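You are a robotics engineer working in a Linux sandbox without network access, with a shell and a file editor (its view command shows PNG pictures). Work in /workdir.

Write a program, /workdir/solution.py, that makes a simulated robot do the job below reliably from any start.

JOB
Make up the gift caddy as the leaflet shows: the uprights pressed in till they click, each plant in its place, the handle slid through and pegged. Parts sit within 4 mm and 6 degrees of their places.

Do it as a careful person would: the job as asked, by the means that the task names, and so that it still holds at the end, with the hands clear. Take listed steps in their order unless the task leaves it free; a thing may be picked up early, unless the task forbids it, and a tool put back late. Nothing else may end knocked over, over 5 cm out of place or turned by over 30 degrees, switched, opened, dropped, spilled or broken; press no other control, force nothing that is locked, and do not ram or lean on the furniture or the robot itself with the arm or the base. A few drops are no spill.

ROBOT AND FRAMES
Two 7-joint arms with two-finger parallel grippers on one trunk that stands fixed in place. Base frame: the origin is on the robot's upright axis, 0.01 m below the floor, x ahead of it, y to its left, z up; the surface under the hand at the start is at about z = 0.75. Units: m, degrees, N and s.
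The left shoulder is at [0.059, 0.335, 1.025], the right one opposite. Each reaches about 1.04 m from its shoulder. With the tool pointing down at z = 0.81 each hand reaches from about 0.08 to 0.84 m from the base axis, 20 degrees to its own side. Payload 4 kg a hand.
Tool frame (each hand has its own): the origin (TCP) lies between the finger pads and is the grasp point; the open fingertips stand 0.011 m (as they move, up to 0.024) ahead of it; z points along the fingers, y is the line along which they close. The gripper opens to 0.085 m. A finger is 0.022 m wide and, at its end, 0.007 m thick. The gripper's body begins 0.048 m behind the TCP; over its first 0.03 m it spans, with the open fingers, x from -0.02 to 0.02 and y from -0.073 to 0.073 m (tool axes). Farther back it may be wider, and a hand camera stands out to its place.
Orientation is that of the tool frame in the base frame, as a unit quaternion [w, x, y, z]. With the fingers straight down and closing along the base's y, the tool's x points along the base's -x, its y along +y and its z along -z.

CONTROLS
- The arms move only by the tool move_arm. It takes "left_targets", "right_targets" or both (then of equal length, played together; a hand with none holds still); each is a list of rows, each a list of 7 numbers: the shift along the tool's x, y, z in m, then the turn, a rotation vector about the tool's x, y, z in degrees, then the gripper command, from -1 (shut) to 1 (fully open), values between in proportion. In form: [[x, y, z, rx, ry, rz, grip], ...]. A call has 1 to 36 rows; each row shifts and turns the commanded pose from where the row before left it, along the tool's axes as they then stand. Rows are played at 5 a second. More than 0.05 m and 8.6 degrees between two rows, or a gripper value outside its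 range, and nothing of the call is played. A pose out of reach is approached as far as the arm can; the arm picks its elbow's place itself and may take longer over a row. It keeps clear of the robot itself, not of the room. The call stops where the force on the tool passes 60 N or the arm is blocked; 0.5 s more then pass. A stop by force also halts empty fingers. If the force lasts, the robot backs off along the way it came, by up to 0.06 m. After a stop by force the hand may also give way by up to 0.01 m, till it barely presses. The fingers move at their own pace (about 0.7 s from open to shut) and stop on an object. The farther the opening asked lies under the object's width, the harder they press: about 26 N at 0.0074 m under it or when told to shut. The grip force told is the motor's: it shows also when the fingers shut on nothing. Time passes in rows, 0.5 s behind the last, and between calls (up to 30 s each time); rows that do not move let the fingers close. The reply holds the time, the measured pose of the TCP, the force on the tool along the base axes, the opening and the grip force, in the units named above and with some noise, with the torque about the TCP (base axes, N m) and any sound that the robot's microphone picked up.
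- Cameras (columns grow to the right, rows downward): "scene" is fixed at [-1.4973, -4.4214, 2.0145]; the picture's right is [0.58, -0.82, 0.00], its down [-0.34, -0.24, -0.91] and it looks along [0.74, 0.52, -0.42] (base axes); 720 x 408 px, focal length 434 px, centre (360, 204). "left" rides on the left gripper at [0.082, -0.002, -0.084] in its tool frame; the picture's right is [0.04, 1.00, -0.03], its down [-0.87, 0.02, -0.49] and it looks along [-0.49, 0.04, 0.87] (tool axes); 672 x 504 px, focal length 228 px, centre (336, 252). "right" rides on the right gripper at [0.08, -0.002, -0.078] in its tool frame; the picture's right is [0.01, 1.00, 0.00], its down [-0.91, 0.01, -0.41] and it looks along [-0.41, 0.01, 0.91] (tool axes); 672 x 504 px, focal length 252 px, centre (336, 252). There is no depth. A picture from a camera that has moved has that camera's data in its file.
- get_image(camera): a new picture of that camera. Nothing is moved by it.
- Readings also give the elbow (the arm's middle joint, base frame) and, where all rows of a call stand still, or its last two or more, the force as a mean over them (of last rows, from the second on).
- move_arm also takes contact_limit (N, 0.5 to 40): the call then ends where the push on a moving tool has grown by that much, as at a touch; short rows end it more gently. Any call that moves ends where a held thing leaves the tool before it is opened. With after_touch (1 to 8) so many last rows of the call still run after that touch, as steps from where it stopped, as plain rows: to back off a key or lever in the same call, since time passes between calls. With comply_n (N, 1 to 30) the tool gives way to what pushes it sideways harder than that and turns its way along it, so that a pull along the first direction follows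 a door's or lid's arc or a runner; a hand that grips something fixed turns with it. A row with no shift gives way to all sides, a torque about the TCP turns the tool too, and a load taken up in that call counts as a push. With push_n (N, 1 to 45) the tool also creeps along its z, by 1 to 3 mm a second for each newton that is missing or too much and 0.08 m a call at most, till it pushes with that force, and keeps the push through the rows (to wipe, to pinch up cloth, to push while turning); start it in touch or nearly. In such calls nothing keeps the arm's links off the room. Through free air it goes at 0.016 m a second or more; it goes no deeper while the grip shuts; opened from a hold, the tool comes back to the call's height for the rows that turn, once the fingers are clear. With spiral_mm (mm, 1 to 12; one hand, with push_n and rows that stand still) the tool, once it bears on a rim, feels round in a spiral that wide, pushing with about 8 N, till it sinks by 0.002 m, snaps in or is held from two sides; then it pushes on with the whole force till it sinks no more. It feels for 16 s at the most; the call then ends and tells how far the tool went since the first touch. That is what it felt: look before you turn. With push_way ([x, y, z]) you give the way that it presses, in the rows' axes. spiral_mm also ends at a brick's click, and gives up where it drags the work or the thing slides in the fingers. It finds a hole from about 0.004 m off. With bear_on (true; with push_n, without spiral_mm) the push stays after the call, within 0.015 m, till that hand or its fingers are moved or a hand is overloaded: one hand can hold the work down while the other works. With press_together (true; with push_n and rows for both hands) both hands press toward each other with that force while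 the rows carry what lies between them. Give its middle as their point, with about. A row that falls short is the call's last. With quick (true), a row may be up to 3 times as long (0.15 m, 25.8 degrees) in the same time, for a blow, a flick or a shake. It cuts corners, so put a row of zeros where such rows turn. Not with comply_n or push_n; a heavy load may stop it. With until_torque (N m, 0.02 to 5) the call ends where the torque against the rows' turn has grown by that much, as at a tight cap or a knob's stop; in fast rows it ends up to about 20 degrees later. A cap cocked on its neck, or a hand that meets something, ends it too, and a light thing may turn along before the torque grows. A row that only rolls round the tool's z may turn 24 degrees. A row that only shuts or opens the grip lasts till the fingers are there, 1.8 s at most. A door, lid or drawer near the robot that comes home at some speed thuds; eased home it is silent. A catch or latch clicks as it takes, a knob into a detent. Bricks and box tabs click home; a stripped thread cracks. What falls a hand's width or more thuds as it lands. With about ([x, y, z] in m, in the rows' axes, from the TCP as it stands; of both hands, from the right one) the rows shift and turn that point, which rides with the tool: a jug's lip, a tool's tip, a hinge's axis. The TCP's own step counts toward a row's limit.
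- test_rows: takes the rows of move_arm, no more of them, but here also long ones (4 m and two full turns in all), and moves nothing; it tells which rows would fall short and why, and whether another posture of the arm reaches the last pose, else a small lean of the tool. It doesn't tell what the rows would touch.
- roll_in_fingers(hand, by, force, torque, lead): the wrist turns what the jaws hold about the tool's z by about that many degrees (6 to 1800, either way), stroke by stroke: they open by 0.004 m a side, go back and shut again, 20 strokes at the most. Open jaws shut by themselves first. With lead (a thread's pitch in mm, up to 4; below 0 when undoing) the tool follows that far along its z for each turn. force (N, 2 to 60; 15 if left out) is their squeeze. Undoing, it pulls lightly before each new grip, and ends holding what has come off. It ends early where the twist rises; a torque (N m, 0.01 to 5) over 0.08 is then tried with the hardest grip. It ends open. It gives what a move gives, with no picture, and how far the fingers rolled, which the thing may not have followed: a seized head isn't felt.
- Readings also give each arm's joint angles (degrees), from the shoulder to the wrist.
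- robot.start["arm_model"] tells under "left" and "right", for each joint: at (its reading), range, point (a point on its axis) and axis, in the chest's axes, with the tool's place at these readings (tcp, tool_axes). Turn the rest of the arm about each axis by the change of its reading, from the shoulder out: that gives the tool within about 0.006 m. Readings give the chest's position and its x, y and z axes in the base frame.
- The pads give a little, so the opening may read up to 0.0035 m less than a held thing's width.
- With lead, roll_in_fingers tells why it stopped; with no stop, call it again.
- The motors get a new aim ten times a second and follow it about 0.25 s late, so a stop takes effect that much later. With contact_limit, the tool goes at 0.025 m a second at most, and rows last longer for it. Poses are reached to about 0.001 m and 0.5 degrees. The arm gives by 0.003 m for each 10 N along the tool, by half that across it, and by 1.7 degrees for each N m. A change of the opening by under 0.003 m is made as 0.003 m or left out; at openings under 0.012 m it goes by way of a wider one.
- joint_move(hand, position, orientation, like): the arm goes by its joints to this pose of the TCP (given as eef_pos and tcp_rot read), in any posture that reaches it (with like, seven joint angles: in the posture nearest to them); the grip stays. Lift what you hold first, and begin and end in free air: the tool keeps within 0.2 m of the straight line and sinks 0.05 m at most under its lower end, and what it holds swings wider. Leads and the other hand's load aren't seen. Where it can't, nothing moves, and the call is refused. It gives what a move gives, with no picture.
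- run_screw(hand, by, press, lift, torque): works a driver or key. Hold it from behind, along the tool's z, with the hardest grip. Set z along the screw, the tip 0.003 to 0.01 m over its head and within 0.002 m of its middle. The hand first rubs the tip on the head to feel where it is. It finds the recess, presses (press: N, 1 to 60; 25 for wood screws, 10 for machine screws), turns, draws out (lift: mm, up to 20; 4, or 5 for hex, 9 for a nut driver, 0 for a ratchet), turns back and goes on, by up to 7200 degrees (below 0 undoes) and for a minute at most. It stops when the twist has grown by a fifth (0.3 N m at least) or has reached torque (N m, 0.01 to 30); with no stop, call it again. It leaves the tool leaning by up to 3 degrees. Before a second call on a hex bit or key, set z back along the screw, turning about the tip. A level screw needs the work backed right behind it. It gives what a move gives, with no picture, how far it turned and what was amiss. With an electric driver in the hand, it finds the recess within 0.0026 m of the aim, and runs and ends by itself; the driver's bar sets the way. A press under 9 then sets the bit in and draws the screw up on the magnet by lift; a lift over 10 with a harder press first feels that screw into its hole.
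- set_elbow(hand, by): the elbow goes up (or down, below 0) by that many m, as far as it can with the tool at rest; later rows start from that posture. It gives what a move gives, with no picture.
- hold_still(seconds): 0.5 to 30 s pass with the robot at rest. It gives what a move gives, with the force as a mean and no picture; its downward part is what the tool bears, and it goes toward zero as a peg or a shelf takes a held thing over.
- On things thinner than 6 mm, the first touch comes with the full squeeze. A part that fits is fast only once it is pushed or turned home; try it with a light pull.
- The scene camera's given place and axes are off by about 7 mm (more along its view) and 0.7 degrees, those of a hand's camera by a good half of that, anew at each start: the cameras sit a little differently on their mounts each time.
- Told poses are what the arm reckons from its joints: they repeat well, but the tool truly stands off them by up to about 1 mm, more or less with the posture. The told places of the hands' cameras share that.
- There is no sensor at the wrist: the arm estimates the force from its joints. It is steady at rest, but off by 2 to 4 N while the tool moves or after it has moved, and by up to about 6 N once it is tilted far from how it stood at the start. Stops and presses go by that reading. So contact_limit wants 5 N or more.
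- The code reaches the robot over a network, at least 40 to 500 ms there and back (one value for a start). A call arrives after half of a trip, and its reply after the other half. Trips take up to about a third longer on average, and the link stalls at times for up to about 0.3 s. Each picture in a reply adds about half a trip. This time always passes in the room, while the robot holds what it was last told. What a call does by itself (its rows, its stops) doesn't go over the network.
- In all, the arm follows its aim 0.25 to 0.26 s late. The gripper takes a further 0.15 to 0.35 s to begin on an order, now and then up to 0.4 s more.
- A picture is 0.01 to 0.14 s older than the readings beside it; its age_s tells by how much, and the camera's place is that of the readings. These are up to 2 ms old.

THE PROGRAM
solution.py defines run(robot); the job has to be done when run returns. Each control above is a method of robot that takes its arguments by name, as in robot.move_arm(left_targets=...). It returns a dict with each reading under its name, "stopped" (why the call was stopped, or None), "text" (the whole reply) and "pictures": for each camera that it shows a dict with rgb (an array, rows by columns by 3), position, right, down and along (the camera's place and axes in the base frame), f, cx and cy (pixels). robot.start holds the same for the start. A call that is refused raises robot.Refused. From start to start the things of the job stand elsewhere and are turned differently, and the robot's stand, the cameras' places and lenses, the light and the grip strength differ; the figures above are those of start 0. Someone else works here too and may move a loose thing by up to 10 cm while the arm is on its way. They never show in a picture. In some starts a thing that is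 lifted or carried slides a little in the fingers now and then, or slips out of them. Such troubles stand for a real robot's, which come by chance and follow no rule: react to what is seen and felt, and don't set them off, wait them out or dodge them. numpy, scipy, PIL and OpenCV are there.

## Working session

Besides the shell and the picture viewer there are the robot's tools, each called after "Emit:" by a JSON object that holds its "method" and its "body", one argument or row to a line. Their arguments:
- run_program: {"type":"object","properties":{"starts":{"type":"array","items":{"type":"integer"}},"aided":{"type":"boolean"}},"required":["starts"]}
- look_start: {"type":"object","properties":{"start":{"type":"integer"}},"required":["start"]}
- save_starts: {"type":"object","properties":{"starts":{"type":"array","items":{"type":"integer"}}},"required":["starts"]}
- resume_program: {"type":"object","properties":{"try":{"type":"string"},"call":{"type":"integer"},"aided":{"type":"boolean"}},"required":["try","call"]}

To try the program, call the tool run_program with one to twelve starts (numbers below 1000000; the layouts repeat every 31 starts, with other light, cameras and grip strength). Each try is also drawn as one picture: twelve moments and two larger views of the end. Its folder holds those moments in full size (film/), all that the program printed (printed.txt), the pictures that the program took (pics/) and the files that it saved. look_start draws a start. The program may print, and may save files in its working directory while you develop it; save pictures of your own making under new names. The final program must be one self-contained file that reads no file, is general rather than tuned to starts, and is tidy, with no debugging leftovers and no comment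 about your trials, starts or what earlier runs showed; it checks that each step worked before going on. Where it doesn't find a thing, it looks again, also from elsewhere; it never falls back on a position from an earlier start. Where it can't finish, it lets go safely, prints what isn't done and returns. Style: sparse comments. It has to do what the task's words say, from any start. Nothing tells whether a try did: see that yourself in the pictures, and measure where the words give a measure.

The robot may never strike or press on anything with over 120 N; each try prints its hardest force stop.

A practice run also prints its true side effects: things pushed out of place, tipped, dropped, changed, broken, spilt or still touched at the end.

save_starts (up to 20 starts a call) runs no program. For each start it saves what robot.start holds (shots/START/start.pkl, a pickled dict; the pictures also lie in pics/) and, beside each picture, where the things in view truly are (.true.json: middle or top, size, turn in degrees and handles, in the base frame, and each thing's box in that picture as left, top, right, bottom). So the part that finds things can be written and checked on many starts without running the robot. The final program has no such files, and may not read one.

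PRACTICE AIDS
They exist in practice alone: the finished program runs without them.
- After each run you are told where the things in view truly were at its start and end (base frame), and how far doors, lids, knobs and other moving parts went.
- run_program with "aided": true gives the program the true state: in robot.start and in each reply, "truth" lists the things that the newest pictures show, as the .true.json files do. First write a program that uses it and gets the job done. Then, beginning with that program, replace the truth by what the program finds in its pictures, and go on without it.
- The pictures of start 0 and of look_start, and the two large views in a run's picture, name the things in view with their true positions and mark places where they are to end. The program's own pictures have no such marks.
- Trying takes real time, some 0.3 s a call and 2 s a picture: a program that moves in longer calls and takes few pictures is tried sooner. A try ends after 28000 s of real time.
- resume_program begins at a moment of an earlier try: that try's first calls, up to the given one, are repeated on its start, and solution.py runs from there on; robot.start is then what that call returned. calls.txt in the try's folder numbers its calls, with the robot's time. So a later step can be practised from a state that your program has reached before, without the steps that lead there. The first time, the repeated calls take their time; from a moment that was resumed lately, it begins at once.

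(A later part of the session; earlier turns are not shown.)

```bash
cd /workdir/dev; cat p2b_parts.py
```

```text
# ---------------------------------------------------------------- the kit's shapes, at their nominal size

def edge(p, q, m, n, crease, step):
    """Samples of an edge: point, tangent, both faces' normals, and whether it shows even as a mere crease."""
    count, span = max(int(dist(p, q) / step) + 1, min(int(dist(p, q) / step * 2.5), 8)), np.subtract(q, p)
    return [np.r_[p + span * t, unit(span), m, n, crease] for t in (np.arange(count) + 0.5) / count]


def loft(ring_a, ring_b, ends=(True, True), sides=True, creases=False, step=0.005):
    """The edges between two polygons. Seen from ring_b's side they run anticlockwise round a body, clockwise round a hole."""
    a, b = np.array(ring_a, float), np.array(ring_b, float)
    axis, walls = unit(b.mean(0) - a.mean(0)), unit(np.cross(np.roll(a, -1, 0) - a, b - a))
    rows = []
    for i in range(len(a)):
        rows += edge(a[i - 1], a[i], walls[i - 1], -axis, False, step) * ends[0]
        rows += edge(b[i - 1], b[i], walls[i - 1], axis, creases, step) * ends[1]
        rows += edge(a[i], b[i], walls[i - 1], walls[i], False, step) * sides
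    return np.array(rows)


def oblong(a, b, centre=(0, 0)):
    return np.array([(-a, -b), (a, -b), (a, b), (-a, b)]) + centre


def circle(radius, centre=(0, 0), count=24):
    t = np.arange(count) * 2 * np.pi / count
    return np.c_[np.cos(t), np.sin(t)] * radius * (1 + 3.3 / count ** 2) + centre


def prism(polygon, low, high, axis=2, **options):
    rings = [np.roll(np.c_[polygon, np.full(len(polygon), v)], axis + 1, 1) for v in (low, high)]
    return loft(*rings, **options)


class Shape:
    """`cover` is what of the solid is surely opaque, `core` are points well inside it, `turns` leave it the same
    and `rests` are the ways to set it down."""

    def __init__(self, name, stuff, solid, outline, cover=None, core=(), turns=(np.eye(3),), grips=(), rests=(np.eye(4),)):
        self.name, self.stuff, self.solid, self.outline = name, stuff, solid, np.concatenate(outline)
        self.cover, self.core, self.grips, self.rests = cover or solid, np.array(core), grips, rests
        self.turns, self.round = np.array([frame(R=R) for R in turns]), len(turns) > 4
        corners = solid.balls()[0] if len(solid.radius) else np.zeros((1, 3))
        self.middle, self.size = (corners.max(0) + corners.min(0)) / 2, np.ptp(corners, axis=0)


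class Grip:
    """The pads close along `across` on `spot`, and their tips reach `past` it. The tool leans about that line."""

    def __init__(self, spot, across, towards, lean, width, past, cost=0.0):
        self.spot, self.lean, self.width, self.past = np.array(spot), lean, width, past
        self.axes = turn(across, lean) @ np.c_[np.cross(across, towards), across, towards]
        self.cost = cost + abs(lean) / 60

    def pose(self, scale):
        """The tool in the thing's frame."""
        return frame(self.spot * scale + (self.past - fingertip(self.width * scale)) * self.axes[:, 2], self.axes)


def shallow(spot, across, towards, lean, width, depth, cost):
    """A grip on something flat: the fingertips' leading corners go `depth` past the spot."""
    x = turn(across, lean) @ np.cross(across, towards)
    aside = 0.011 * (x * np.sign(x @ towards) if abs(lean) > 40 else abs(x @ towards) * np.array(towards))
    return Grip(np.add(spot, np.multiply(depth, towards)) - aside, across, towards, lean, width, 0.0, cost)


def bar_grips(*spots):
    return [shallow((x, 0, 0), s * across, towards, lean, width, depth, cost) for x in spots
            for across, towards, width, depth, cost in ((Y, -Z, 0.016, 0.007, 0.0), (Z, Y, 0.02, 0.0055, 1.0))
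            for s in (1, -1) for lean in leans(0, 12, 24, 36)]


def leans(*sizes):
    return sorted({s * size for size in sizes for s in (1, -1)})


def spins(count):
    return [turn(Z, k * 360 / count) for k in range(count)]


CADDY_TOP, POT_FLOOR, SLOT_X, SLOT_FLOOR = 0.040, 0.006, 0.1133, 0.0055
POT_X, POT_Y = 0.068, 0.044
UPRIGHT_TOP, WINDOW_Z, IN_HOLDER = 0.188, 0.160, 0.004
BAR_END, BAR_HOLE = 0.154, 0.133
PIN, PEG_TOP = 0.0267, 0.0432
WALLS = dict(ends=(False, False), step=0.0018)
RIM = dict(ends=(False, True), sides=False, creases=True)

CADDY = Shape(
    "caddy", "green", box((-0.128, -0.082, 0), (0.128, 0.082, CADDY_TOP)),
    [prism(oblong(0.128, 0.082), 0, CADDY_TOP, ends=(False, True), creases=True, step=0.007)]
    + [prism(circle(0.02635, (x, y))[::-1], 0, CADDY_TOP, step=0.01, **RIM) for x in (-POT_X, 0, POT_X) for y in (-POT_Y, POT_Y)]
    + [prism(oblong(0.0063, 0.0285, (x, 0))[::-1], 0, CADDY_TOP, **RIM) for x in (-SLOT_X, SLOT_X)],
    core=list(itertools.product((-0.12, -0.1, -0.034, 0.034, 0.1, 0.12), (-0.074, 0.074), (0.037,))))
UPRIGHT = Shape(
    "upright", "wood", box((-0.006, -0.028, 0), (0.006, 0.028, 0.171)) + box((-0.006, -0.019, 0.171), (0.006, 0.019, UPRIGHT_TOP)),
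    [prism([(-0.028, 0), (0.028, 0), (0.028, 0.171), (0.014, UPRIGHT_TOP), (-0.014, UPRIGHT_TOP), (-0.028, 0.171)],
           -0.006, 0.006, 0, step=0.004),
     prism(oblong(0.0085, 0.0105, (0, WINDOW_Z))[::-1], -0.006, 0.006, 0, sides=False, step=0.003)],
    union([box((-0.006, -0.028, 0), (0.006, 0.028, 0.1495)), box((-0.006, -0.014, 0.1705), (0.006, 0.014, UPRIGHT_TOP))]
          + [box((-0.006, s * 0.0085, 0.1495), (0.006, s * 0.028, 0.171)) for s in (1, -1)]),
    list(itertools.product((0,), (-0.018, 0.018), np.arange(0.05, 0.18, 0.02))), spins(2),
    [Grip((0, 0, 0.168), X, -Z, lean, 0.012, 0.024) for lean in leans(0, 12, 24, 36, 50)]
    + [Grip((0, 0, 0.156), Y, -Z, lean, 0.056, 0.016, 0.4) for lean in leans(0, 12, 24, 36)]
    + [shallow((0, 0, 0.15), s * Y, X, s * lean, 0.056, 0.004, 0.5) for s in (1, -1) for lean in (25, 41, 53, 65)],
    [frame((0.094, 0, 0.006), turn(Y, -90)), frame()])
BAR = Shape(
    "handle", "wood", box((-BAR_END, -0.008, -0.01), (BAR_END, 0.008, 0.01)),
    [prism(oblong(0.008, 0.01), -BAR_END, BAR_END, 0, step=0.004)]
    + [prism(circle(0.00355, (x, 0), 12)[::-s], -s * 0.01, s * 0.01, **RIM) for x in (-BAR_HOLE, BAR_HOLE) for s in (1, -1)],
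    None, np.outer(np.linspace(-0.145, 0.145, 16), X), spins(2) + [turn(X, 180), turn(Y, 180)],
    bar_grips(-0.141), [frame(0.01 * Z), frame(0.008 * Z, turn(X, 90))])
PEG = Shape(
    "peg", "red", drum(0.008, PIN, PEG_TOP) + drum(0.0028, 0, PIN),
    [prism(circle(0.008), PIN + 0.001, PEG_TOP - 0.001, **WALLS), prism(circle(0.0028), 0.0015, PIN, **WALLS),
     prism(circle(0.0076), PIN + 0.0004, PEG_TOP - 0.0004, sides=False),
     prism(circle(0.0023, count=16), 0.0004, PIN, ends=(True, False), sides=False)],
    drum(0.0072, PIN + 0.0005, PEG_TOP - 0.0005) + drum(0.002, 0.001, PIN), np.c_[circle(0.003, count=4), np.full(4, 0.035)], spins(24),
    [Grip((x, 0, 0.035), Y, -Z, lean, 0.016, 0.006, abs(x) * 50) for x in (-0.003, 0, 0.003) for lean in leans(0, 12, 24, 45)]
    + [shallow((0, 0, 0.036), s * Y, X, s * lean, 0.016, 0.006, 0.5) for s in (1, -1) for lean in (45, 58, 70)],
    [frame((0.02, 0, 0.008), turn(Y, -90)), frame()])
POT = loft(np.c_[circle(0.02025), np.zeros(24)], np.c_[circle(0.027), np.full(24, 0.052)], ends=(True, False), step=0.004)
WHITE, PURPLE, RED = PLANTS = [
    Shape(name, "plant", drum(0.023, 0, 0.03) + drum(0.028, 0.03, top - 0.015) + drum(0.023, 0.1, top), [POT], drum(0.027, 0.055, top - 0.01),
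          [(x, y, z) for z, r in ((0.048, 0.017), (0.06, 0.012), (0.08, 0.006)) for x, y in circle(r, count=6)], spins(24),
          [Grip((0, 0, top - 0.04), Y, -Z, lean, 0.053, 0.02) for lean in leans(0, 12, 24, 36, 50)])
    for name, top in (("white heather", 0.1335), ("purple heather", 0.139), ("red cyclamen", 0.1175))]
PADS = Shape("pads", "plant", NOTHING, [
    edge(np.multiply(p, (1, s, 1)), np.multiply(q, (1, s, 1)), np.multiply(m, (1, s, 1)), X, True, 0.0015)
    for s in (1, -1) for p, q, m in [((0.011, 0.0440, -0.025), (0.011, 0.0440, 0.004), Y),
                                     ((0.011, 0.04925, -0.025), (0.011, 0.04925, -0.004), -Y),
                                     ((0.011, 0.0452, -0.0268), (0.011, 0.0482, -0.0268), Z),
                                     ((-0.011, 0.0426, -0.02), (-0.011, 0.0426, 0.005), -Y),
                                     ((-0.006, 0.0426, 0.0104), (0.006, 0.0426, 0.0104), Z)]])
LEAN = turn(Y, 29.5)
SHEET = prism(oblong(0.21, 0.146, (0, 0.146)), 0, 0.002, 0, step=0.01)
SHEET[:, :12] = (SHEET[:, :12].reshape(-1, 3) @ LEAN.T).reshape(-1, 12)
LEAFLET = Shape("leaflet", "paper", box((0, -0.213, -0.004), (0.006, 0.213, 0.298)).at(frame(R=LEAN)), [SHEET], NOTHING)


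class Thing:
    def __init__(self, shape, pose, scale=1.0):
        self.shape, self.pose, self.scale = shape, pose, scale

    @property
    def middle(self):
        return self.point(*self.shape.middle)

    @property
    def solid(self):
        return self.shape.solid.at(self.pose, self.scale)

    def near(self, point, radius):
        """The same thing with only that part of its outline."""
        shape = copy(self.shape)
        shape.outline = shape.outline[np.linalg.norm(carry(self.pose, shape.outline[:, :3] * self.scale) - point, axis=1) < radius]
        return Thing(shape, self.pose, self.scale)

    def point(self, *local):
        return carry(self.pose, np.multiply(local, self.scale))

    def like(self, pose):
        """That one of its like sides whose axes are nearest to the pose's."""
        sides = self.pose @ self.shape.turns
        return sides[(sides[:, :3, :3] * pose[:3, :3]).sum((1, 2)).argmax()]


# ---------------------------------------------------------------- finding things

def hull(views, stuff, points, cover=NOTHING):
    """Near 1 where the views agree on that stuff and none looks through to the bench."""
    flat = np.reshape(points, (-1, 3))
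    yes, seen, solid = np.zeros(len(flat)), np.full(len(flat), 0.1), np.ones(len(flat))
    others = {"paper": ["bench"], "bench": ["pale"], "wood": ["bench", "pale", "green"]}.get(stuff, ["bench", "pale"])
    for view in views:
        k = np.flatnonzero(solid > 0.05)
        pixels, masks = view.project(flat[k]), view.masks
        weight = sample(view.clear, pixels) * np.minimum(0.55 / np.linalg.norm(flat[k] - view.eye, axis=-1), 1) ** 2
        weight[weight > 0] *= ~cover.hides(view.eye, flat[k[weight > 0]], 0.004)
        if stuff == "wood":
            weight *= view.on_level(pixels, 0.74)[:, 0] < WALL
        yes[k] += weight * sample(masks[stuff], pixels)
        seen[k] += weight
        solid[k] *= 1 - 0.6 * weight * sample(np.max([masks[o] for o in others], 0) * (1 - masks[stuff]), pixels)
    return (solid * np.minimum(1.3 * yes / seen, 1)).astype(np.float32).reshape(np.shape(points)[:-1])


def search(views, stuff, solid, levels, table, yaws=(0,), count=1, apart=0.03, area=BENCH, cover=NOTHING, step=0.003):
    """Slides a solid over the bench; returns the best places as (score, pose)."""
    if count < 1:
        return []
    radius = (np.abs(solid.centre[:, :2]).sum(1) + np.linalg.norm(solid.half, axis=1) + solid.radius).max() + 0.02
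    radius = np.ceil(radius / step) * step
    slices = [hull(views, stuff, ground(*area, step, table + z), cover) for z in levels]
    best, best_yaw = np.full(slices[0].shape, -1.0), np.zeros(slices[0].shape)
    for yaw in yaws:
        score = 0
        for z, seen in zip(levels, slices):
            d = solid.at(frame(R=turn(Z, yaw))).distance(ground((-radius,) * 2, (radius + step / 2,) * 2, step, z))
            inside, outside = d < 0.001, (d > 0.005) & (d < 0.015)
            score = score + cv2.filter2D(seen, -1, (inside / inside.sum() - outside / outside.sum()).astype(np.float32),
                                         borderType=cv2.BORDER_CONSTANT) / len(levels)
        best_yaw[score > best], best = yaw, np.maximum(best, score)
    grid, found = ground(*area, step, table), []
    for _ in range(count):
        k = np.unravel_index(best.argmax(), best.shape)
        found.append((float(best[k]), frame(grid[k], turn(Z, best_yaw[k]))))
        best[np.linalg.norm(grid - grid[k], axis=-1) < apart] = -1
    return found


def tumble(views, shape, scale, blob, obstacles, cover, rng):
    """Turns and shifts a shape till it fills a blob of its stuff; returns the best poses as (score, pose)."""
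    step, reach = (0.002 if shape is PEG else 0.004), shape.size * scale / 2 + 0.016
    low = blob.min(0) - 0.02
    grid = np.stack(np.meshgrid(*map(np.arange, low, blob.max(0) + 0.02, [step] * 3), indexing="ij"), -1)
    seen = np.where(obstacles.distance(grid) < 0, -0.5, hull(views, shape.stuff, grid, cover))
    cloud = rng.uniform(-reach, reach, (20000, 3))
    depth = shape.solid.at(frame(-shape.middle * scale), scale).distance(cloud)
    probes = np.r_[cloud[depth < 0][:100], cloud[(depth > 1.5 * step) & (depth < 4 * step)][:100]]

    def rate(at, R):
        cells = (probes @ R.as_matrix().swapaxes(1, 2) + at[:, None] - low) / step
        filled = ndimage.map_coordinates(seen, np.moveaxis(cells, -1, 0), order=1)
        return filled[:, :100].mean(1) - filled[:, 100:].clip(0).mean(1)

    at, R = rng.choice(blob, 6000), Rotation.from_quat(rng.normal(size=(6000, 4)))
    best = np.argsort(-rate(at, R))[:16]
    for size in np.geomspace(1, 0.1, 24):
        parents, jolt = np.repeat(best, 60), size * rng.uniform(0, 1, (960, 1)) * (np.arange(960)[:, None] % 60 > 0)
        at = at[parents] + R[parents].apply(rng.normal(size=(960, 3)) * jolt * reach / 4)
        R = R[parents] * Rotation.from_rotvec(rng.normal(size=(960, 3)) * jolt * reach / reach.max() * 0.6)
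        scores = rate(at, R)
        best = scores.reshape(16, 60).argmax(1) + np.arange(0, 960, 60)
    return [(scores[k], frame(at[k], R[k].as_matrix()) @ frame(-shape.middle * scale)) for k in best[np.argsort(-scores[best])[:4]]]


class Edges:
    """Where a view shows a thing's edges, searched within `reach` pixels of where they should be."""

    def __init__(self, view, thing, reach, cover=NOTHING):
        outline, T = thing.shape.outline, thing.pose
        points = carry(T, outline[:, :3] * thing.scale)
        tangent, m, n = (outline[:, k:k + 3] @ T[:3, :3].T for k in (3, 6, 9))
        sight = unit(view.eye - points)
        facing = np.stack([(m * sight).sum(1), (n * sight).sum(1)])
        keep = np.flatnonzero((facing.max(0) > 0) & ((facing.min(0) < 0) | (outline[:, 12] > 0))
                              & (np.abs((tangent * sight).sum(1)) < 0.97) & view.framed(view.project(points)))
        if thing.shape is not PADS:
            doubtful = keep[sample(view.clear, view.project(points[keep])) < 0.9]
            keep = np.setdiff1d(keep, doubtful[view.blind.hides(view.eye, points[doubtful], 0.0012)])
        outward = unit(m + n)[keep]
        keep = keep[~(cover + thing.shape.cover.at(T, thing.scale)).hides(view.eye, points[keep] + 0.0005 * outward)]
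        pixels = view.project(points[keep])
        along = unit(view.project(points[keep] + 0.001 * tangent[keep]) - pixels)
        normal = along[:, ::-1] * (1, -1)
        body = np.where(outline[keep, 12:] > 0, m[keep], (m + n)[keep])
        normal *= np.sign((normal * (view.project(points[keep] + 0.0003 * body) - pixels)).sum(1, keepdims=True) + 1e-9)

        offsets = np.arange(-reach - 3, reach + 3.1, 0.5)
        spots = pixels[:, None] + offsets[:, None] * normal[:, None]
        strip = np.mean([sample(view.smooth, spots + t * along[:, None]) for t in (-1, 0, 1)], 0)
        slope = np.linalg.norm(strip[:, 6:-4] - strip[:, 4:-6], axis=-1)
        slope = np.pad(slope, ((0, 0), (5, 5)))
        like = sample(view.masks[thing.shape.stuff], spots)
        inner, outer = np.roll(like, 5, 1), np.roll(like, -6, 1)
        peak = (slope >= np.roll(slope, 1, 1)) & (slope >= np.roll(slope, -1, 1)) & (np.abs(offsets) <= reach)
        score = peak * np.sqrt(slope) * (0.1 + inner) * (1.3 - outer) * np.exp(-(offsets / reach) ** 2)
        k, rows = score.argmax(1).clip(1, len(offsets) - 2), np.arange(len(keep))
        before, at, after = (slope[rows, k + d] for d in (-1, 0, 1))
        shift = offsets[k] + np.clip(0.25 * (after - before) / np.maximum(2 * at - before - after, 1e-6), -0.5, 0.5)
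        good = (score[rows, k] > 0) & (at > 2.5) & view.framed(pixels + shift[:, None] * normal, 4)
        self.view, self.expected = view, len(keep)
        self.local, self.normal = outline[keep[good], :3], normal[good]
        self.target = ((pixels * normal).sum(1) + shift)[good]
        self.weight = np.minimum(at / 10, 1)[good] ** 0.5 * (0.4 + 0.6 * inner[rows, k][good])

    def misses(self, pose, scale):
        return (self.view.project(carry(pose, self.local * scale)) * self.normal).sum(1) - self.target


def nudge(x):
    """A frame from a shift in mm and a turn in degrees."""
    return frame(np.multiply(x[:3], 0.001), turn(x[3:6], 1))


def solve(residuals, play, spread, start):
    """Robust least squares; `play` is how far each unknown may plausibly be from zero."""
    play = np.array(play, float) + 1e-9
    x = start / play
    for _ in range(5):
        r = residuals(x * play)
        J = np.stack([(residuals((x + 0.01 * e) * play) - r) / 0.01 for e in np.eye(len(x))], 1)
        w = 0.25 / (spread ** 2 + r ** 2)
        H = J.T @ (J * w[:, None]) + np.eye(len(x))
        x = x - np.linalg.solve(H, J.T @ (w * r) + x)
    return x * play


ON_BENCH = (20, 20, 0.2, 0.05, 0.05, 10)


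def fit(views, thing, play=ON_BENCH, reaches=(8, 4, 2), cover=NOTHING, axes=None, stretch=0.0):
    """Moves the thing onto its edges in the views. Returns the share of its outline that was found there."""
    first, scale = thing.pose, thing.scale
    axes = frame(first[:3, 3]) if axes is None else axes

    def pose(x):
        return axes @ nudge(x) @ inv(axes) @ first

    x = np.zeros(7)
    for reach in reaches:
        edges = [Edges(view, thing, reach, cover) for view in views]
        if sum(len(e.local) for e in edges) < 8:
            return 0.0
        x = solve(lambda x: np.concatenate([e.misses(pose(x), scale + x[6]) * e.weight for e in edges]), [*play, stretch], reach / 6, x)
        thing.pose, thing.scale = pose(x), scale + x[6]
    return sum((np.abs(e.misses(thing.pose, thing.scale)) < 0.8).sum() for e in edges) / sum(e.expected for e in edges)


def fit_bar(views, bar, cover, point):
    """Fits the threaded handle, which may have slid lengthwise, by its end nearest to a point."""
    side = np.sign((point - bar.middle) @ bar.pose[:3, 0])
    hole, tries = bar.point(side * BAR_HOLE, 0, 0.01), []
    for slide in leans(0, 0.003, 0.006, 0.009, 0.012, 0.015, 0.018):
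        end = bar.near(hole, 0.05)
        end.pose = end.pose @ frame(slide * X)
        fit(views, end, (3, 1, 1, 0.2, 0.1, 0.1), (5, 3, 2), cover, frame(hole, bar.pose[:3, :3]))
        end.shape.outline = end.shape.outline[np.abs(end.shape.outline[:, 3]) < 0.99]
        tries.append((fit(views, copy(end), np.zeros(6), (3,), cover) - abs(slide) * 5, end.pose))
    quality, bar.pose = max(tries, key=lambda pair: pair[0])
    return quality


def in_sight(views, thing, cover):
    """Whether enough of the thing's outline should show to go by."""
    return sum(Edges(view, thing, 2, cover).expected for view in views) > min(60, len(thing.shape.outline) / 8)


def register(view, thing, cover):
    """Takes out what is left of a view's error near a thing whose place is known."""
    seen = copy(thing)
    middle = carry(thing.pose, thing.shape.outline[:, :3].mean(0) * thing.scale)
    if fit([view], seen, (1.2, 1.2, 1.2, 0.1, 0.1, 0.1), (4, 2), cover, frame(middle)) > 0.4:
        view.told = thing.pose @ inv(seen.pose) @ view.told


def find_mount(views):
    """Shifts a camera till the open fingers are where it sees them."""
    view, ticks = views[0], np.arange(-0.015, 0.0151, 0.001)
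    grey = cv2.GaussianBlur(np.median([v.smooth.mean(-1) for v in views], 0), (0, 0), 1.2)
    shifts = np.array(list(itertools.product(ticks[5:-5], ticks[5:-5], ticks)))
    contrast = 0
    for side in (1, -1):
        points = carry(view.tool, PADS.outline[:, :3] + side * 0.001 * PADS.outline[:, 6:9])
        contrast += side * np.log(sample(grey, view.project(points - (shifts @ view.camera[:3, :3].T)[:, None])) + 4).sum(1)
    view.lens.correction = view.lens.correction @ frame(shifts[contrast.argmax()])


def settle(views, things, table, reaches):
    """Adjusts the cameras' mounts, the kit's size and the things on the bench together; returns the bench's height."""
    lenses = list(dict.fromkeys(v.lens for v in views))
    mounts, poses, scale = [lens.correction for lens in lenses], [t.pose for t in things], things[0].scale

    def apply(x):
        moves = x[2:].reshape(-1, 6)
        for lens, mount, move in zip(lenses, mounts, moves):
            lens.correction = mount @ nudge(move)
        for thing, pose, move in zip(things, poses, moves[len(lenses):]):
            thing.scale = scale + x[1]
            at = np.r_[pose[:2, 3], table + x[0] / 1000 + (pose[2, 3] - table) * thing.scale / scale]
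            thing.pose = frame(at) @ nudge(move) @ frame(R=pose[:3, :3])

    def residuals(x):
        apply(x)
        return np.concatenate([e.misses(t.pose, t.scale) * e.weight for t, e in edges])

    play = [5, 0.03] + [3, 3, 3, 0.5, 0.5, 0.5] * len(lenses)
    play += [p for t in things for p in (5, 5, 0.1, *[1 if t.shape is UPRIGHT else 0.03] * 2, 3)]
    x = np.zeros(len(play))
    for reach in reaches:
        edges = [(t, Edges(v, t, reach, union(o.solid for o in things if o is not t))) for t in things for v in views]
        edges += [(t, Edges(v, t, min(reach, 4))) for v in views for t in [Thing(PADS, v.tool)]]
        edges = [(t, e) for t, e in edges if len(e.local)]
        x = solve(residuals, play, reach / 6, x)
        apply(x)
    return table + x[0] / 1000
```

```bash
cd /workdir/dev; cat p3_arm.py p4_scene.py
```

```text
# ---------------------------------------------------------------- the arms

class Trouble(Exception):
    """A step didn't go as planned."""


def note(*words):
    pass


class Arm:
    """`hold` is the held thing's pose in the tool, `grasp` the Grip on it and `haven` the last pose in free air."""

    def __init__(self, rig, name):
        self.rig, self.name = rig, name
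        start = rig.reply
        axes = np.array(start["chest axes"], float).T
        self.shoulder = np.array(start["chest position"]) + axes @ np.array([0.059, 0.333 * SIDE[name], 0.0])
        self.chain = Chain(SIDE[name], self.shoulder)
        self.aim = self.pose
        self.opening = float(np.clip(self.width, 0, OPEN))
        self.lens = Lens()
        self.mounts = []
        self.held = self.hold = self.grasp = self.haven = None
        self.held_width = 0.0

    def reading(self, key):
        return self.rig.reply[f"{self.name}_{key}"]

    @property
    def pose(self):
        w, x, y, z = self.reading("tcp_rot")
        return frame(self.reading("eef_pos"), Rotation.from_quat([x, y, z, w]).as_matrix())

    @property
    def width(self):
        return float(self.reading("grip_width"))

    @property
    def force(self):
        return np.array(self.reading("contact_force"), float)

    @property
    def told_mount(self):
        mounts = np.array(self.mounts)
        return frame(mounts[:, :3, 3].mean(0), Rotation.from_matrix(mounts[:, :3, :3]).mean().as_matrix())

    @property
    def mount(self):
        return self.told_mount @ self.lens.correction

    @property
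    def joints(self):
        return np.array(self.reading("joint angles"), float)

    @property
    def squeeze(self):
        return float(self.reading("grip_force"))

    @property
    def empty(self):
        return self.squeeze < 6 or self.width < 0.6 * self.held_width

    @property
    def slid(self):
        return abs(self.width - self.held_width)

    def solid(self):
        T, elbow = self.pose, np.array(self.reading("elbow"))
        wrist = carry(T, (0, 0, -WRIST_TO_TCP))
        return ((hand_solid(self.width) + HAND_CAMERAS).at(T) + rod(wrist, elbow, 0.056)
                + rod(elbow, self.shoulder, 0.056) + rod(self.shoulder, self.shoulder - 0.3 * Z, 0.056))

    def rows(self, poses):
        """The rows, in the controller's steps of 0.1 mm and 0.1 degrees, and the pose at which they end."""
        rows, last = [], self.aim
        for T in poses:
            step = inv(last) @ T
            shift, spin = step[:3, 3].round(4), rotvec(step[:3, :3]).round(1)
            rows.append([float(v) for v in (*shift, *spin, 2 * self.opening / OPEN - 1)])
            last = last @ frame(shift, turn(spin, 1))
        return rows, last

    def play(self, poses, loaded=False, **options):
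        """Runs through the poses; returns why it stopped early, or None."""
        for i in range(0, len(poses), 36):
            rows, end = self.rows(poses[i:i + 36])
            reply = self.rig.call("move_arm", **{f"{self.name}_targets": rows}, **options)
            short = next((f"{k}: {v}" for k, v in reply.items() if "out of reach" in k), None)
            why = reply["stopped"] or short
            off = inv(end) @ self.pose
            if why or (not loaded and (dist(off[:3, 3]) > 0.003 or dist(rotvec(off[:3, :3])) > 1.5)):
                self.aim = self.pose
            else:
                self.aim = end @ frame(off[:3, 3] * 0.2 * (not loaded), turn(rotvec(off[:3, :3]), 0.2 * (not loaded)))
            self.rig.mind_loads()
            if why:
                return why
        return None

    def line(self, goal, step=0.04, degrees=7.0, **options):
        return self.play(blend(self.aim, goal, step, degrees), **options)

    def shift(self, by, step=0.04, **options):
        return self.line(shifted(self.aim, by), step, **options)

    def poise(self, goal, tip):
        """Goes to a pose and takes out the arm's lag, as judged at `tip` (tool frame)."""
        why = self.line(goal @ inv(self.pose) @ self.aim, 0.02, 4.0, loaded=True)
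        for _ in range(3):
            if why or dist(carry(goal, tip), carry(self.pose, tip)) < 0.0003:
                break
            why = self.play([goal @ inv(self.pose) @ self.aim] * 2, loaded=True)
        return why

    def take(self, thing):
        self.held, self.hold, self.held_width = thing, inv(self.pose) @ thing.pose, self.width

    def balls(self):
        hand = hand_balls(round(self.width * 1000), 0.025)
        load = self.held.shape.solid.at(self.hold, self.held.scale).balls(0.025) if self.held else (hand[0][:0], hand[1][:0])
        return np.r_[hand[0], load[0]], np.r_[hand[1], load[1]]

    def rest(self, rows=1, **options):
        return self.play([self.aim] * rows, **options)

    def grip(self, opening, **options):
        self.opening = float(np.clip(opening, 0, OPEN))
        self.rest(2, **options)
        return self.width

    def snug(self):
        """Closes step by step till the pads hold, short of their full force."""
        while self.opening > 0.025 and (self.squeeze < 11 or self.width - self.opening < 0.0035):
            self.grip(self.opening - 0.0055 if self.squeeze < 11 else self.width - 0.0066)

    def let_go(self, opening):
        self.held = None
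        self.grip(max(opening, self.width + 0.006), loaded=True)

    def swing_to(self, goal, joints):
        """Goes by the joints; returns why it didn't get there, or None."""
        x, y, z, w = Rotation.from_matrix(goal[:3, :3]).as_quat()
        try:
            reply = self.rig.call("joint_move", hand=self.name, position=[float(v) for v in goal[:3, 3]],
                                  orientation=[float(v) for v in (w, x, y, z)], like=[float(v) for v in joints])
        except self.rig.robot.Refused as refusal:
            return f"refused: {refusal}"
        off = inv(goal) @ self.pose
        arrived = not reply["stopped"] and dist(off[:3, 3]) < 0.004 and dist(rotvec(off[:3, :3])) < 2
        self.aim = goal if arrived else self.pose
        self.rig.mind_loads()
        return reply["stopped"]

    def snap(self):
        picture = self.rig.call("get_image", camera=self.name)["pictures"][self.name]
        return self.view_of(picture)

    def view_of(self, picture):
        U, _, V = np.linalg.svd(np.c_[picture["right"], picture["down"], picture["along"]])
        told = frame(picture["position"], U @ V)
        self.mounts.append(inv(self.pose) @ told)
        tool = told @ inv(self.told_mount)
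        blind = hand_solid(self.width).at(tool) + self.rig.arms[OTHER[self.name]].solid()
        return View(self.lens, picture, told, tool, blind)


class Rig:
    def __init__(self, robot):
        self.robot, self.reply = robot, dict(robot.start)
        self.heard = []
        self.arms = {hand: Arm(self, hand) for hand in HANDS}

    @property
    def clicked(self):
        return any("snap" in sound or "click" in sound for sound in self.heard)

    def call(self, control, **arguments):
        reply = getattr(self.robot, control)(**arguments)
        self.reply.update(reply)
        for arm in self.arms.values():
            if arm.held:
                arm.held.pose = arm.pose @ arm.hold
        self.heard += [str(reply["heard"])] if reply.get("heard") else []
        return reply

    def mind_loads(self):
        for arm in self.arms.values():
            if arm.held and arm.empty:
                thing, arm.held = arm.held, None
                arm.rest(4, loaded=True)
                if arm.empty:
                    raise Trouble(f"the {thing.shape.name} slipped out of the fingers")
                arm.held = thing


# ---------------------------------------------------------------- the scene

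class Seat:
    """A place in the caddy, in its frame. `part` is what is in it, `done` that this is home."""

    def __init__(self, step, shape, *at):
        self.step, self.shape, self.at = step, shape, np.array(at)
        self.part, self.done = None, False


def leaflet_steps():
    bar = SLOT_FLOOR + WINDOW_Z
    return ([Seat(2, UPRIGHT, x, 0, SLOT_FLOOR) for x in (-SLOT_X, SLOT_X)]
            + [Seat(3, plant, k * POT_X, POT_Y, POT_FLOOR) for k, plant in zip((-1, 0, 1), (WHITE, RED, PURPLE))]
            + [Seat(4, plant, k * POT_X, -POT_Y, POT_FLOOR) for k, plant in zip((-1, 0, 1), (PURPLE, RED, WHITE))]
            + [Seat(5, BAR, 0, 0, bar)]
            + [Seat(6, PEG, x, 0, bar + 0.01 - PIN) for x in (-BAR_HOLE, BAR_HOLE)])


def solid_of(things, *but):
    return union(t.solid for t in things if t not in but)


def share(views, thing, stuff, cover):
    """How much of the thing's core looks like that stuff, and how many sightings that rests on."""
    points, yes, seen = carry(thing.pose, thing.shape.core * thing.scale), 0.0, 1e-6
    for view in views:
        pixels = view.project(points)
        open_ = sample(view.clear, pixels) * ~cover.hides(view.eye, points, 0.004)
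        yes, seen = yes + (open_ * sample(view.masks[stuff], pixels)).sum(), seen + open_.sum()
    return yes / seen, seen / len(points)


def plant_kind(views, plant, cover):
    def tone(z):
        points = carry(plant.pose, np.c_[np.r_[circle(0.004, count=6), circle(0.01, count=12)], np.full(18, z)] * plant.scale)
        seen = [(tones(sample(v.smooth, v.project(points))) - v.lens.cast)[
            (sample(v.clear, v.project(points)) > 0.9) & ~cover.hides(v.eye, points)] for v in views]
        return np.median(np.concatenate(seen + [np.zeros((1, 3))]), 0)

    leaves, crown = tone(0.075), tone(0.105)
    if crown[0] < 0.17:
        return WHITE
    return RED if crown[0] - crown[1] > 0.45 or crown[0] - leaves[0] > 0.5 else PURPLE


class Scene:
    """What is known about the bench."""

    def __init__(self):
        self.table, self.scale = 0.745, 1.0
        self.caddy = self.leaflet = None
        self.loose, self.clutter, self.seats = [], NOTHING, leaflet_steps()
        self.bar_seat = next(seat for seat in self.seats if seat.shape is BAR)
        self.bare = np.zeros((0, 3))

    def place(self, seat):
        """Where a seat's part belongs; the pegs' places go with the handle."""
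        if seat.shape is PEG and self.bar_seat.part:
            return self.bar_seat.part.like(self.caddy.pose) @ frame((seat.at - self.bar_seat.at) * self.scale)
        return self.caddy.pose @ frame(seat.at * self.scale)

    @property
    def fitted(self):
        return [seat.part for seat in self.seats if seat.part]

    @property
    def things(self):
        return [self.caddy, *self.loose, *self.fitted]

    @property
    def due(self):
        step = min((seat.step for seat in self.seats if not seat.done), default=0)
        return [seat for seat in self.seats if seat.step == step and not seat.done]

    def cover(self, *but):
        return union(t.shape.cover.at(t.pose, t.scale) for t in self.things if t not in but)

    def obstacles(self, *but):
        if self.caddy is None:
            return box((0.3, -1, 0), (1.2, 1, self.table + 0.22)) + box((0.86, -0.6, 0), (1.2, 0.3, self.table + 0.32))
        room = box((0.2, -2, 0), (2, 2, self.table)) + box((WALL + 0.06, -2, 0), (2, 2, 2))
        return room + self.clutter + self.leaflet.solid + solid_of(self.things, *but)

    def move(self, thing, pose):
        """Notes a thing's new pose; the caddy takes its parts along."""
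        for part in self.fitted * (thing is self.caddy):
            part.pose = pose @ inv(thing.pose) @ part.pose
        thing.pose = pose

    def read(self, views, held=()):
        """Finds everything in views that cover the bench."""
        first = self.caddy is None
        if first:
            balance(views, self.table)
            for lens in dict.fromkeys(v.lens for v in views):
                find_mount([v for v in views if v.lens is lens])
        self.loose = list(held)
        self.find_caddy(views)
        self.find_leaflet(views)
        for seat in self.seats:
            if seat.part:
                self.check(views, seat)
        self.find_wood(views)
        if first:
            self.table = settle(views, self.things, self.table, (3, 2))
            self.scale = self.caddy.scale
        self.find_plants(views)
        self.find_pegs(views)
        if not held:
            self.find_strays(views)
        self.find_clutter(views)

    def check(self, views, seat):
        """Sees whether a seat's part is still there, and whether it is home."""
        part, cover = seat.part, self.cover(seat.part)
        if part.shape in PLANTS:
            there, seen = share(views, part, "plant", cover)
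            note("check", part.shape.name, there, seen)
            if there < 0.5 and seen > 0.5:
                seat.part, seat.done = None, False
        elif in_sight(views, part, cover):
            seen = copy(part)
            play = {UPRIGHT: (1, 1, 4, 0.3, 0.3, 0.3), BAR: (15, 1, 1, 0.5, 0.5, 0.5), PEG: (1, 1, 10, 1, 1, 0)}[part.shape]
            quality = fit(views, seen, play, (10, 6, 3, 2), cover, frame(part.middle, self.caddy.pose[:3, :3]))
            note("check", seen, quality, part.pose)
            if quality < 0.45:
                seat.part, seat.done = None, False
                return
            part.pose = seen.pose
            off = carry(inv(self.place(seat)), part.pose[:3, 3])
            note("off", off * 1000)
            seat.done = {UPRIGHT: seat.done and off[2] < 0.003, BAR: abs(off[0]) < 0.002, PEG: off[2] < 0.0025}[part.shape]

    def wanted(self, *shapes):
        return sum(seat.shape in shapes and not seat.part for seat in self.seats) - sum(t.shape in shapes for t in self.loose)

    def find_caddy(self, views):
        first, caddy = self.caddy is None, copy(self.caddy)
        if first or fit(views, caddy, cover=self.cover(self.caddy)) < 0.6:
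            _, pose = search(views, "green", CADDY.solid.at(frame(), self.scale), [0.037], self.table, range(0, 180, 4), step=0.004)[0]
            caddy = Thing(CADDY, pose, self.scale)
            if first:
                fit(views, caddy, (20, 20, 10, 0.03, 0.03, 10), (14, 8), stretch=0.05)
                self.table = settle(views, [caddy], caddy.pose[2, 3], (8, 4, 2))
                self.scale = caddy.scale
            caddy.pose = caddy.like(frame(R=turn(Z, -90)) if first else self.caddy.pose)
            parts = NOTHING if first else solid_of(self.fitted).at(caddy.pose @ inv(self.caddy.pose))
            if fit(views, caddy, reaches=(10, 5, 2), cover=parts) < 0.5:
                raise Trouble("the caddy isn't in sight")
        self.caddy = self.caddy or caddy
        self.move(self.caddy, caddy.pose)

    def find_leaflet(self, views):
        _, pose = search(views, "paper", box((0.005, -0.21, 0), (0.03, 0.21, 0.1)), [0.015], self.table, range(-45, 46, 3),
                         area=((0.6, -0.65), (1.05, 0.4)), step=0.004)[0]
        tries = [self.leaflet] * bool(self.leaflet) + [Thing(LEAFLET, pose @ frame((-back, 0, 0.004))) for back in (0, 0.03, 0.06, 0.09)]
        self.leaflet = max(tries, key=lambda t: fit(views, t, (20, 20, 1, 0.03, 1, 10), (20, 12, 6, 3, 2), self.cover(), t.pose, 0.06))

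    def keep(self, found, shapes, least, apart):
        """Takes the best of the (quality, thing) pairs that lie apart."""
        kept = []
        note("found", shapes[0].stuff, np.array(sorted(q for q, _ in found)[::-1][:8]) * 10) if found else None
        for quality, thing in sorted(found, key=lambda pair: -pair[0]):
            if quality > least and self.wanted(*shapes) > 0 and all(dist(thing.middle, k.middle) > apart for k in kept):
                kept.append(thing)
                self.loose.append(thing)
        return kept

    def find_wood(self, views):
        s, cover, found = self.scale, self.cover(), []
        for score, pose in search(views, "wood", drum(0.022, 0, 0.2), [0.135 * s, 0.176 * s], self.table, count=6, apart=0.04):
            if score > 0.15 and self.wanted(UPRIGHT) and solid_of(self.fitted).distance(pose[:3, 3] + 0.14 * Z) > 0.015:
                for yaw in range(0, 180, 20):
                    upright = Thing(UPRIGHT, frame(pose[:3, 3] + IN_HOLDER * s * Z, turn(Z, yaw)), s)
                    found.append((fit(views, upright, (20, 20, 0.2, 1, 1, 15), (10, 6, 3, 2), cover), upright))
        for upright in self.keep(found, [UPRIGHT], 0.55, 0.03):
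            self.adopt(upright)
        cover, found = self.cover(), []
        for _, pose in search(views, "wood", BAR.solid.at(frame(0.01 * s * Z), s), [0.016], self.table, range(0, 180, 2),
                              2 * self.wanted(BAR), 0.05, cover=cover):
            for rest in BAR.rests:
                bar = Thing(BAR, pose @ frame(rest[:3, 3] * s, rest[:3, :3]), s)
                found.append((fit(views, bar, cover=cover), bar))
        self.keep(found, [BAR], 0.65, 0)

    def find_plants(self, views):
        cover, found = self.cover() + self.leaflet.solid, []
        for score, pose in search(views, "plant", RED.solid.at(frame(), self.scale), [0.02, 0.05, 0.085], self.table,
                                  count=8, apart=0.045, cover=cover):
            crown = hull(views, "plant", carry(pose, np.c_[circle(0.008, count=6), np.full(6, 0.085)]), cover).mean()
            if self.caddy.solid.distance(pose[:3, 3]) > 0.01 and crown > 0.5:
                found.append((score, Thing(PURPLE, pose, self.scale)))
        for plant in self.keep(found, PLANTS, 0.42, 0.045):
            fit(views, plant, (5, 5, 0.1, 0.03, 0.03, 0), (4, 3, 2), self.cover(plant))
            plant.shape = plant_kind(views, plant, self.cover(plant))

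    def find_pegs(self, views):
        cover, found = self.cover() + self.leaflet.solid, []
        for score, pose in search(views, "red", PEG.solid.at(frame(), self.scale), [0.035 * self.scale], self.table, count=6,
                                  apart=0.02, area=(BENCH[0], (0.95, 0.42)), cover=cover, step=0.002):
            peg = Thing(PEG, pose, self.scale)
            if score > 0.25 and (solid_of(self.things) + self.leaflet.solid).distance(peg.point(0, 0, 0.035)) > 0.004:
                found.append((score * fit(views, peg, (5, 5, 0.1, 0.03, 0.03, 0), (4, 3, 2), cover), peg))
        self.keep(found, [PEG], 0.2, 0.016)

    def find_strays(self, views):
        """Finds what is still missing, however it lies."""
        rng = np.random.default_rng(0)
        for shapes in (PLANTS, [UPRIGHT], [BAR], [PEG]):
            for _ in range(self.wanted(*shapes)):
                shape = max(shapes, key=self.wanted)
                known, cover = solid_of(self.things) + self.leaflet.solid, self.cover() + self.leaflet.solid
                grid = np.stack([ground(*WIDE, 0.008, self.table + z) for z in np.arange(0.006, 0.22, 0.008)])
                taken = hull(views, shape.stuff, grid, cover) > 0.5
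                taken[taken] = known.distance(grid[taken]) > 0.003
                labels, _ = ndimage.label(taken)
                sizes = np.bincount(labels[taken], minlength=1)
                floor, found = box((-2, -2, 0), (2, 2, self.table - 0.004)), []
                for label in np.argsort(-sizes)[:4]:
                    if sizes[label] >= np.prod(shape.size) / 0.008 ** 3 / 8:
                        for score, pose in tumble(views, shape, self.scale, grid[labels == label], floor + cover, cover, rng):
                            for flip in (np.eye(3), turn(X, 180), turn(X, 90) if shape is BAR else turn(Y, 180))[:3 - shape.round]:
                                middle = shape.middle * self.scale
                                thing = Thing(shape, pose @ frame(middle, flip) @ frame(-middle), self.scale)
                                quality = fit(views, thing, (8, 8, 8, 8, 8, 8), (8, 5, 3, 2), cover, frame(thing.middle))
                                found.append((quality * min(1, 2 * score), thing))
                for thing in self.keep(found, shapes, 0.2 if shape in PLANTS else 0.45, np.inf):
                    if shape.round:
                        down = -thing.pose[2, :3]
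                        thing.pose = thing.pose @ frame(R=turn(Z, heading(down)))
                    if shape in PLANTS:
                        thing.shape = plant_kind(views, thing, cover)
                    note("stray", thing, 1, thing.pose)
                    self.adopt(thing)

    def adopt(self, thing):
        """Notes a part that is in a seat already, or partly in."""
        for seat in self.seats:
            if seat.shape is thing.shape and not seat.part and thing.shape not in PLANTS:
                place = self.place(seat)
                off = inv(place) @ thing.like(place)
                if thing.shape is BAR:
                    ends = carry(off, np.outer((-1, 1), X) * BAR_END * self.scale)
                    windows = [[np.interp(x, ends[:, 0], ends[:, k], 1, 1) for k in (1, 2)] for x in np.array([-1, 1]) * SLOT_X * self.scale]
                    inside = min(map(dist, windows)) < 0.005
                else:
                    inside = dist(off[:2, 3]) < 0.004 and off[2, 3] < 0.02 and off[2, 2] > 0.98
                if inside:
                    self.loose.remove(thing)
                    seat.part = thing
                    return

    def find_clutter(self, views):
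        """Boxes round the wooden things that are no part of the job, and the bench's bare spots."""
        self.clutter, known = NOTHING, solid_of(self.things)
        for low, top in ((0.012, 0.029), (0.04, 0.06)):
            grid = ground(*BENCH, 0.005, self.table + low)
            taken = (hull(views, "wood", grid, known) > 0.45) & (known.distance(grid) > 0.008)
            count, labels = cv2.connectedComponents(cv2.morphologyEx(taken.astype(np.uint8), cv2.MORPH_OPEN, np.ones((3, 3))))
            for label in range(1, count):
                centre, size, yaw = cv2.minAreaRect(grid[labels == label][:, :2].astype(np.float32))
                self.clutter += Solid((*centre, self.table + top / 2), turn(Z, yaw), np.r_[np.add(size, 0.006), top] / 2, 0.0)
        grid = ground(*BENCH, 0.01, self.table)
        self.bare = grid[cv2.erode(cv2.medianBlur(hull(views, "bench", grid, known), 3), np.ones((7, 7)), borderValue=0) > 0.5]
```

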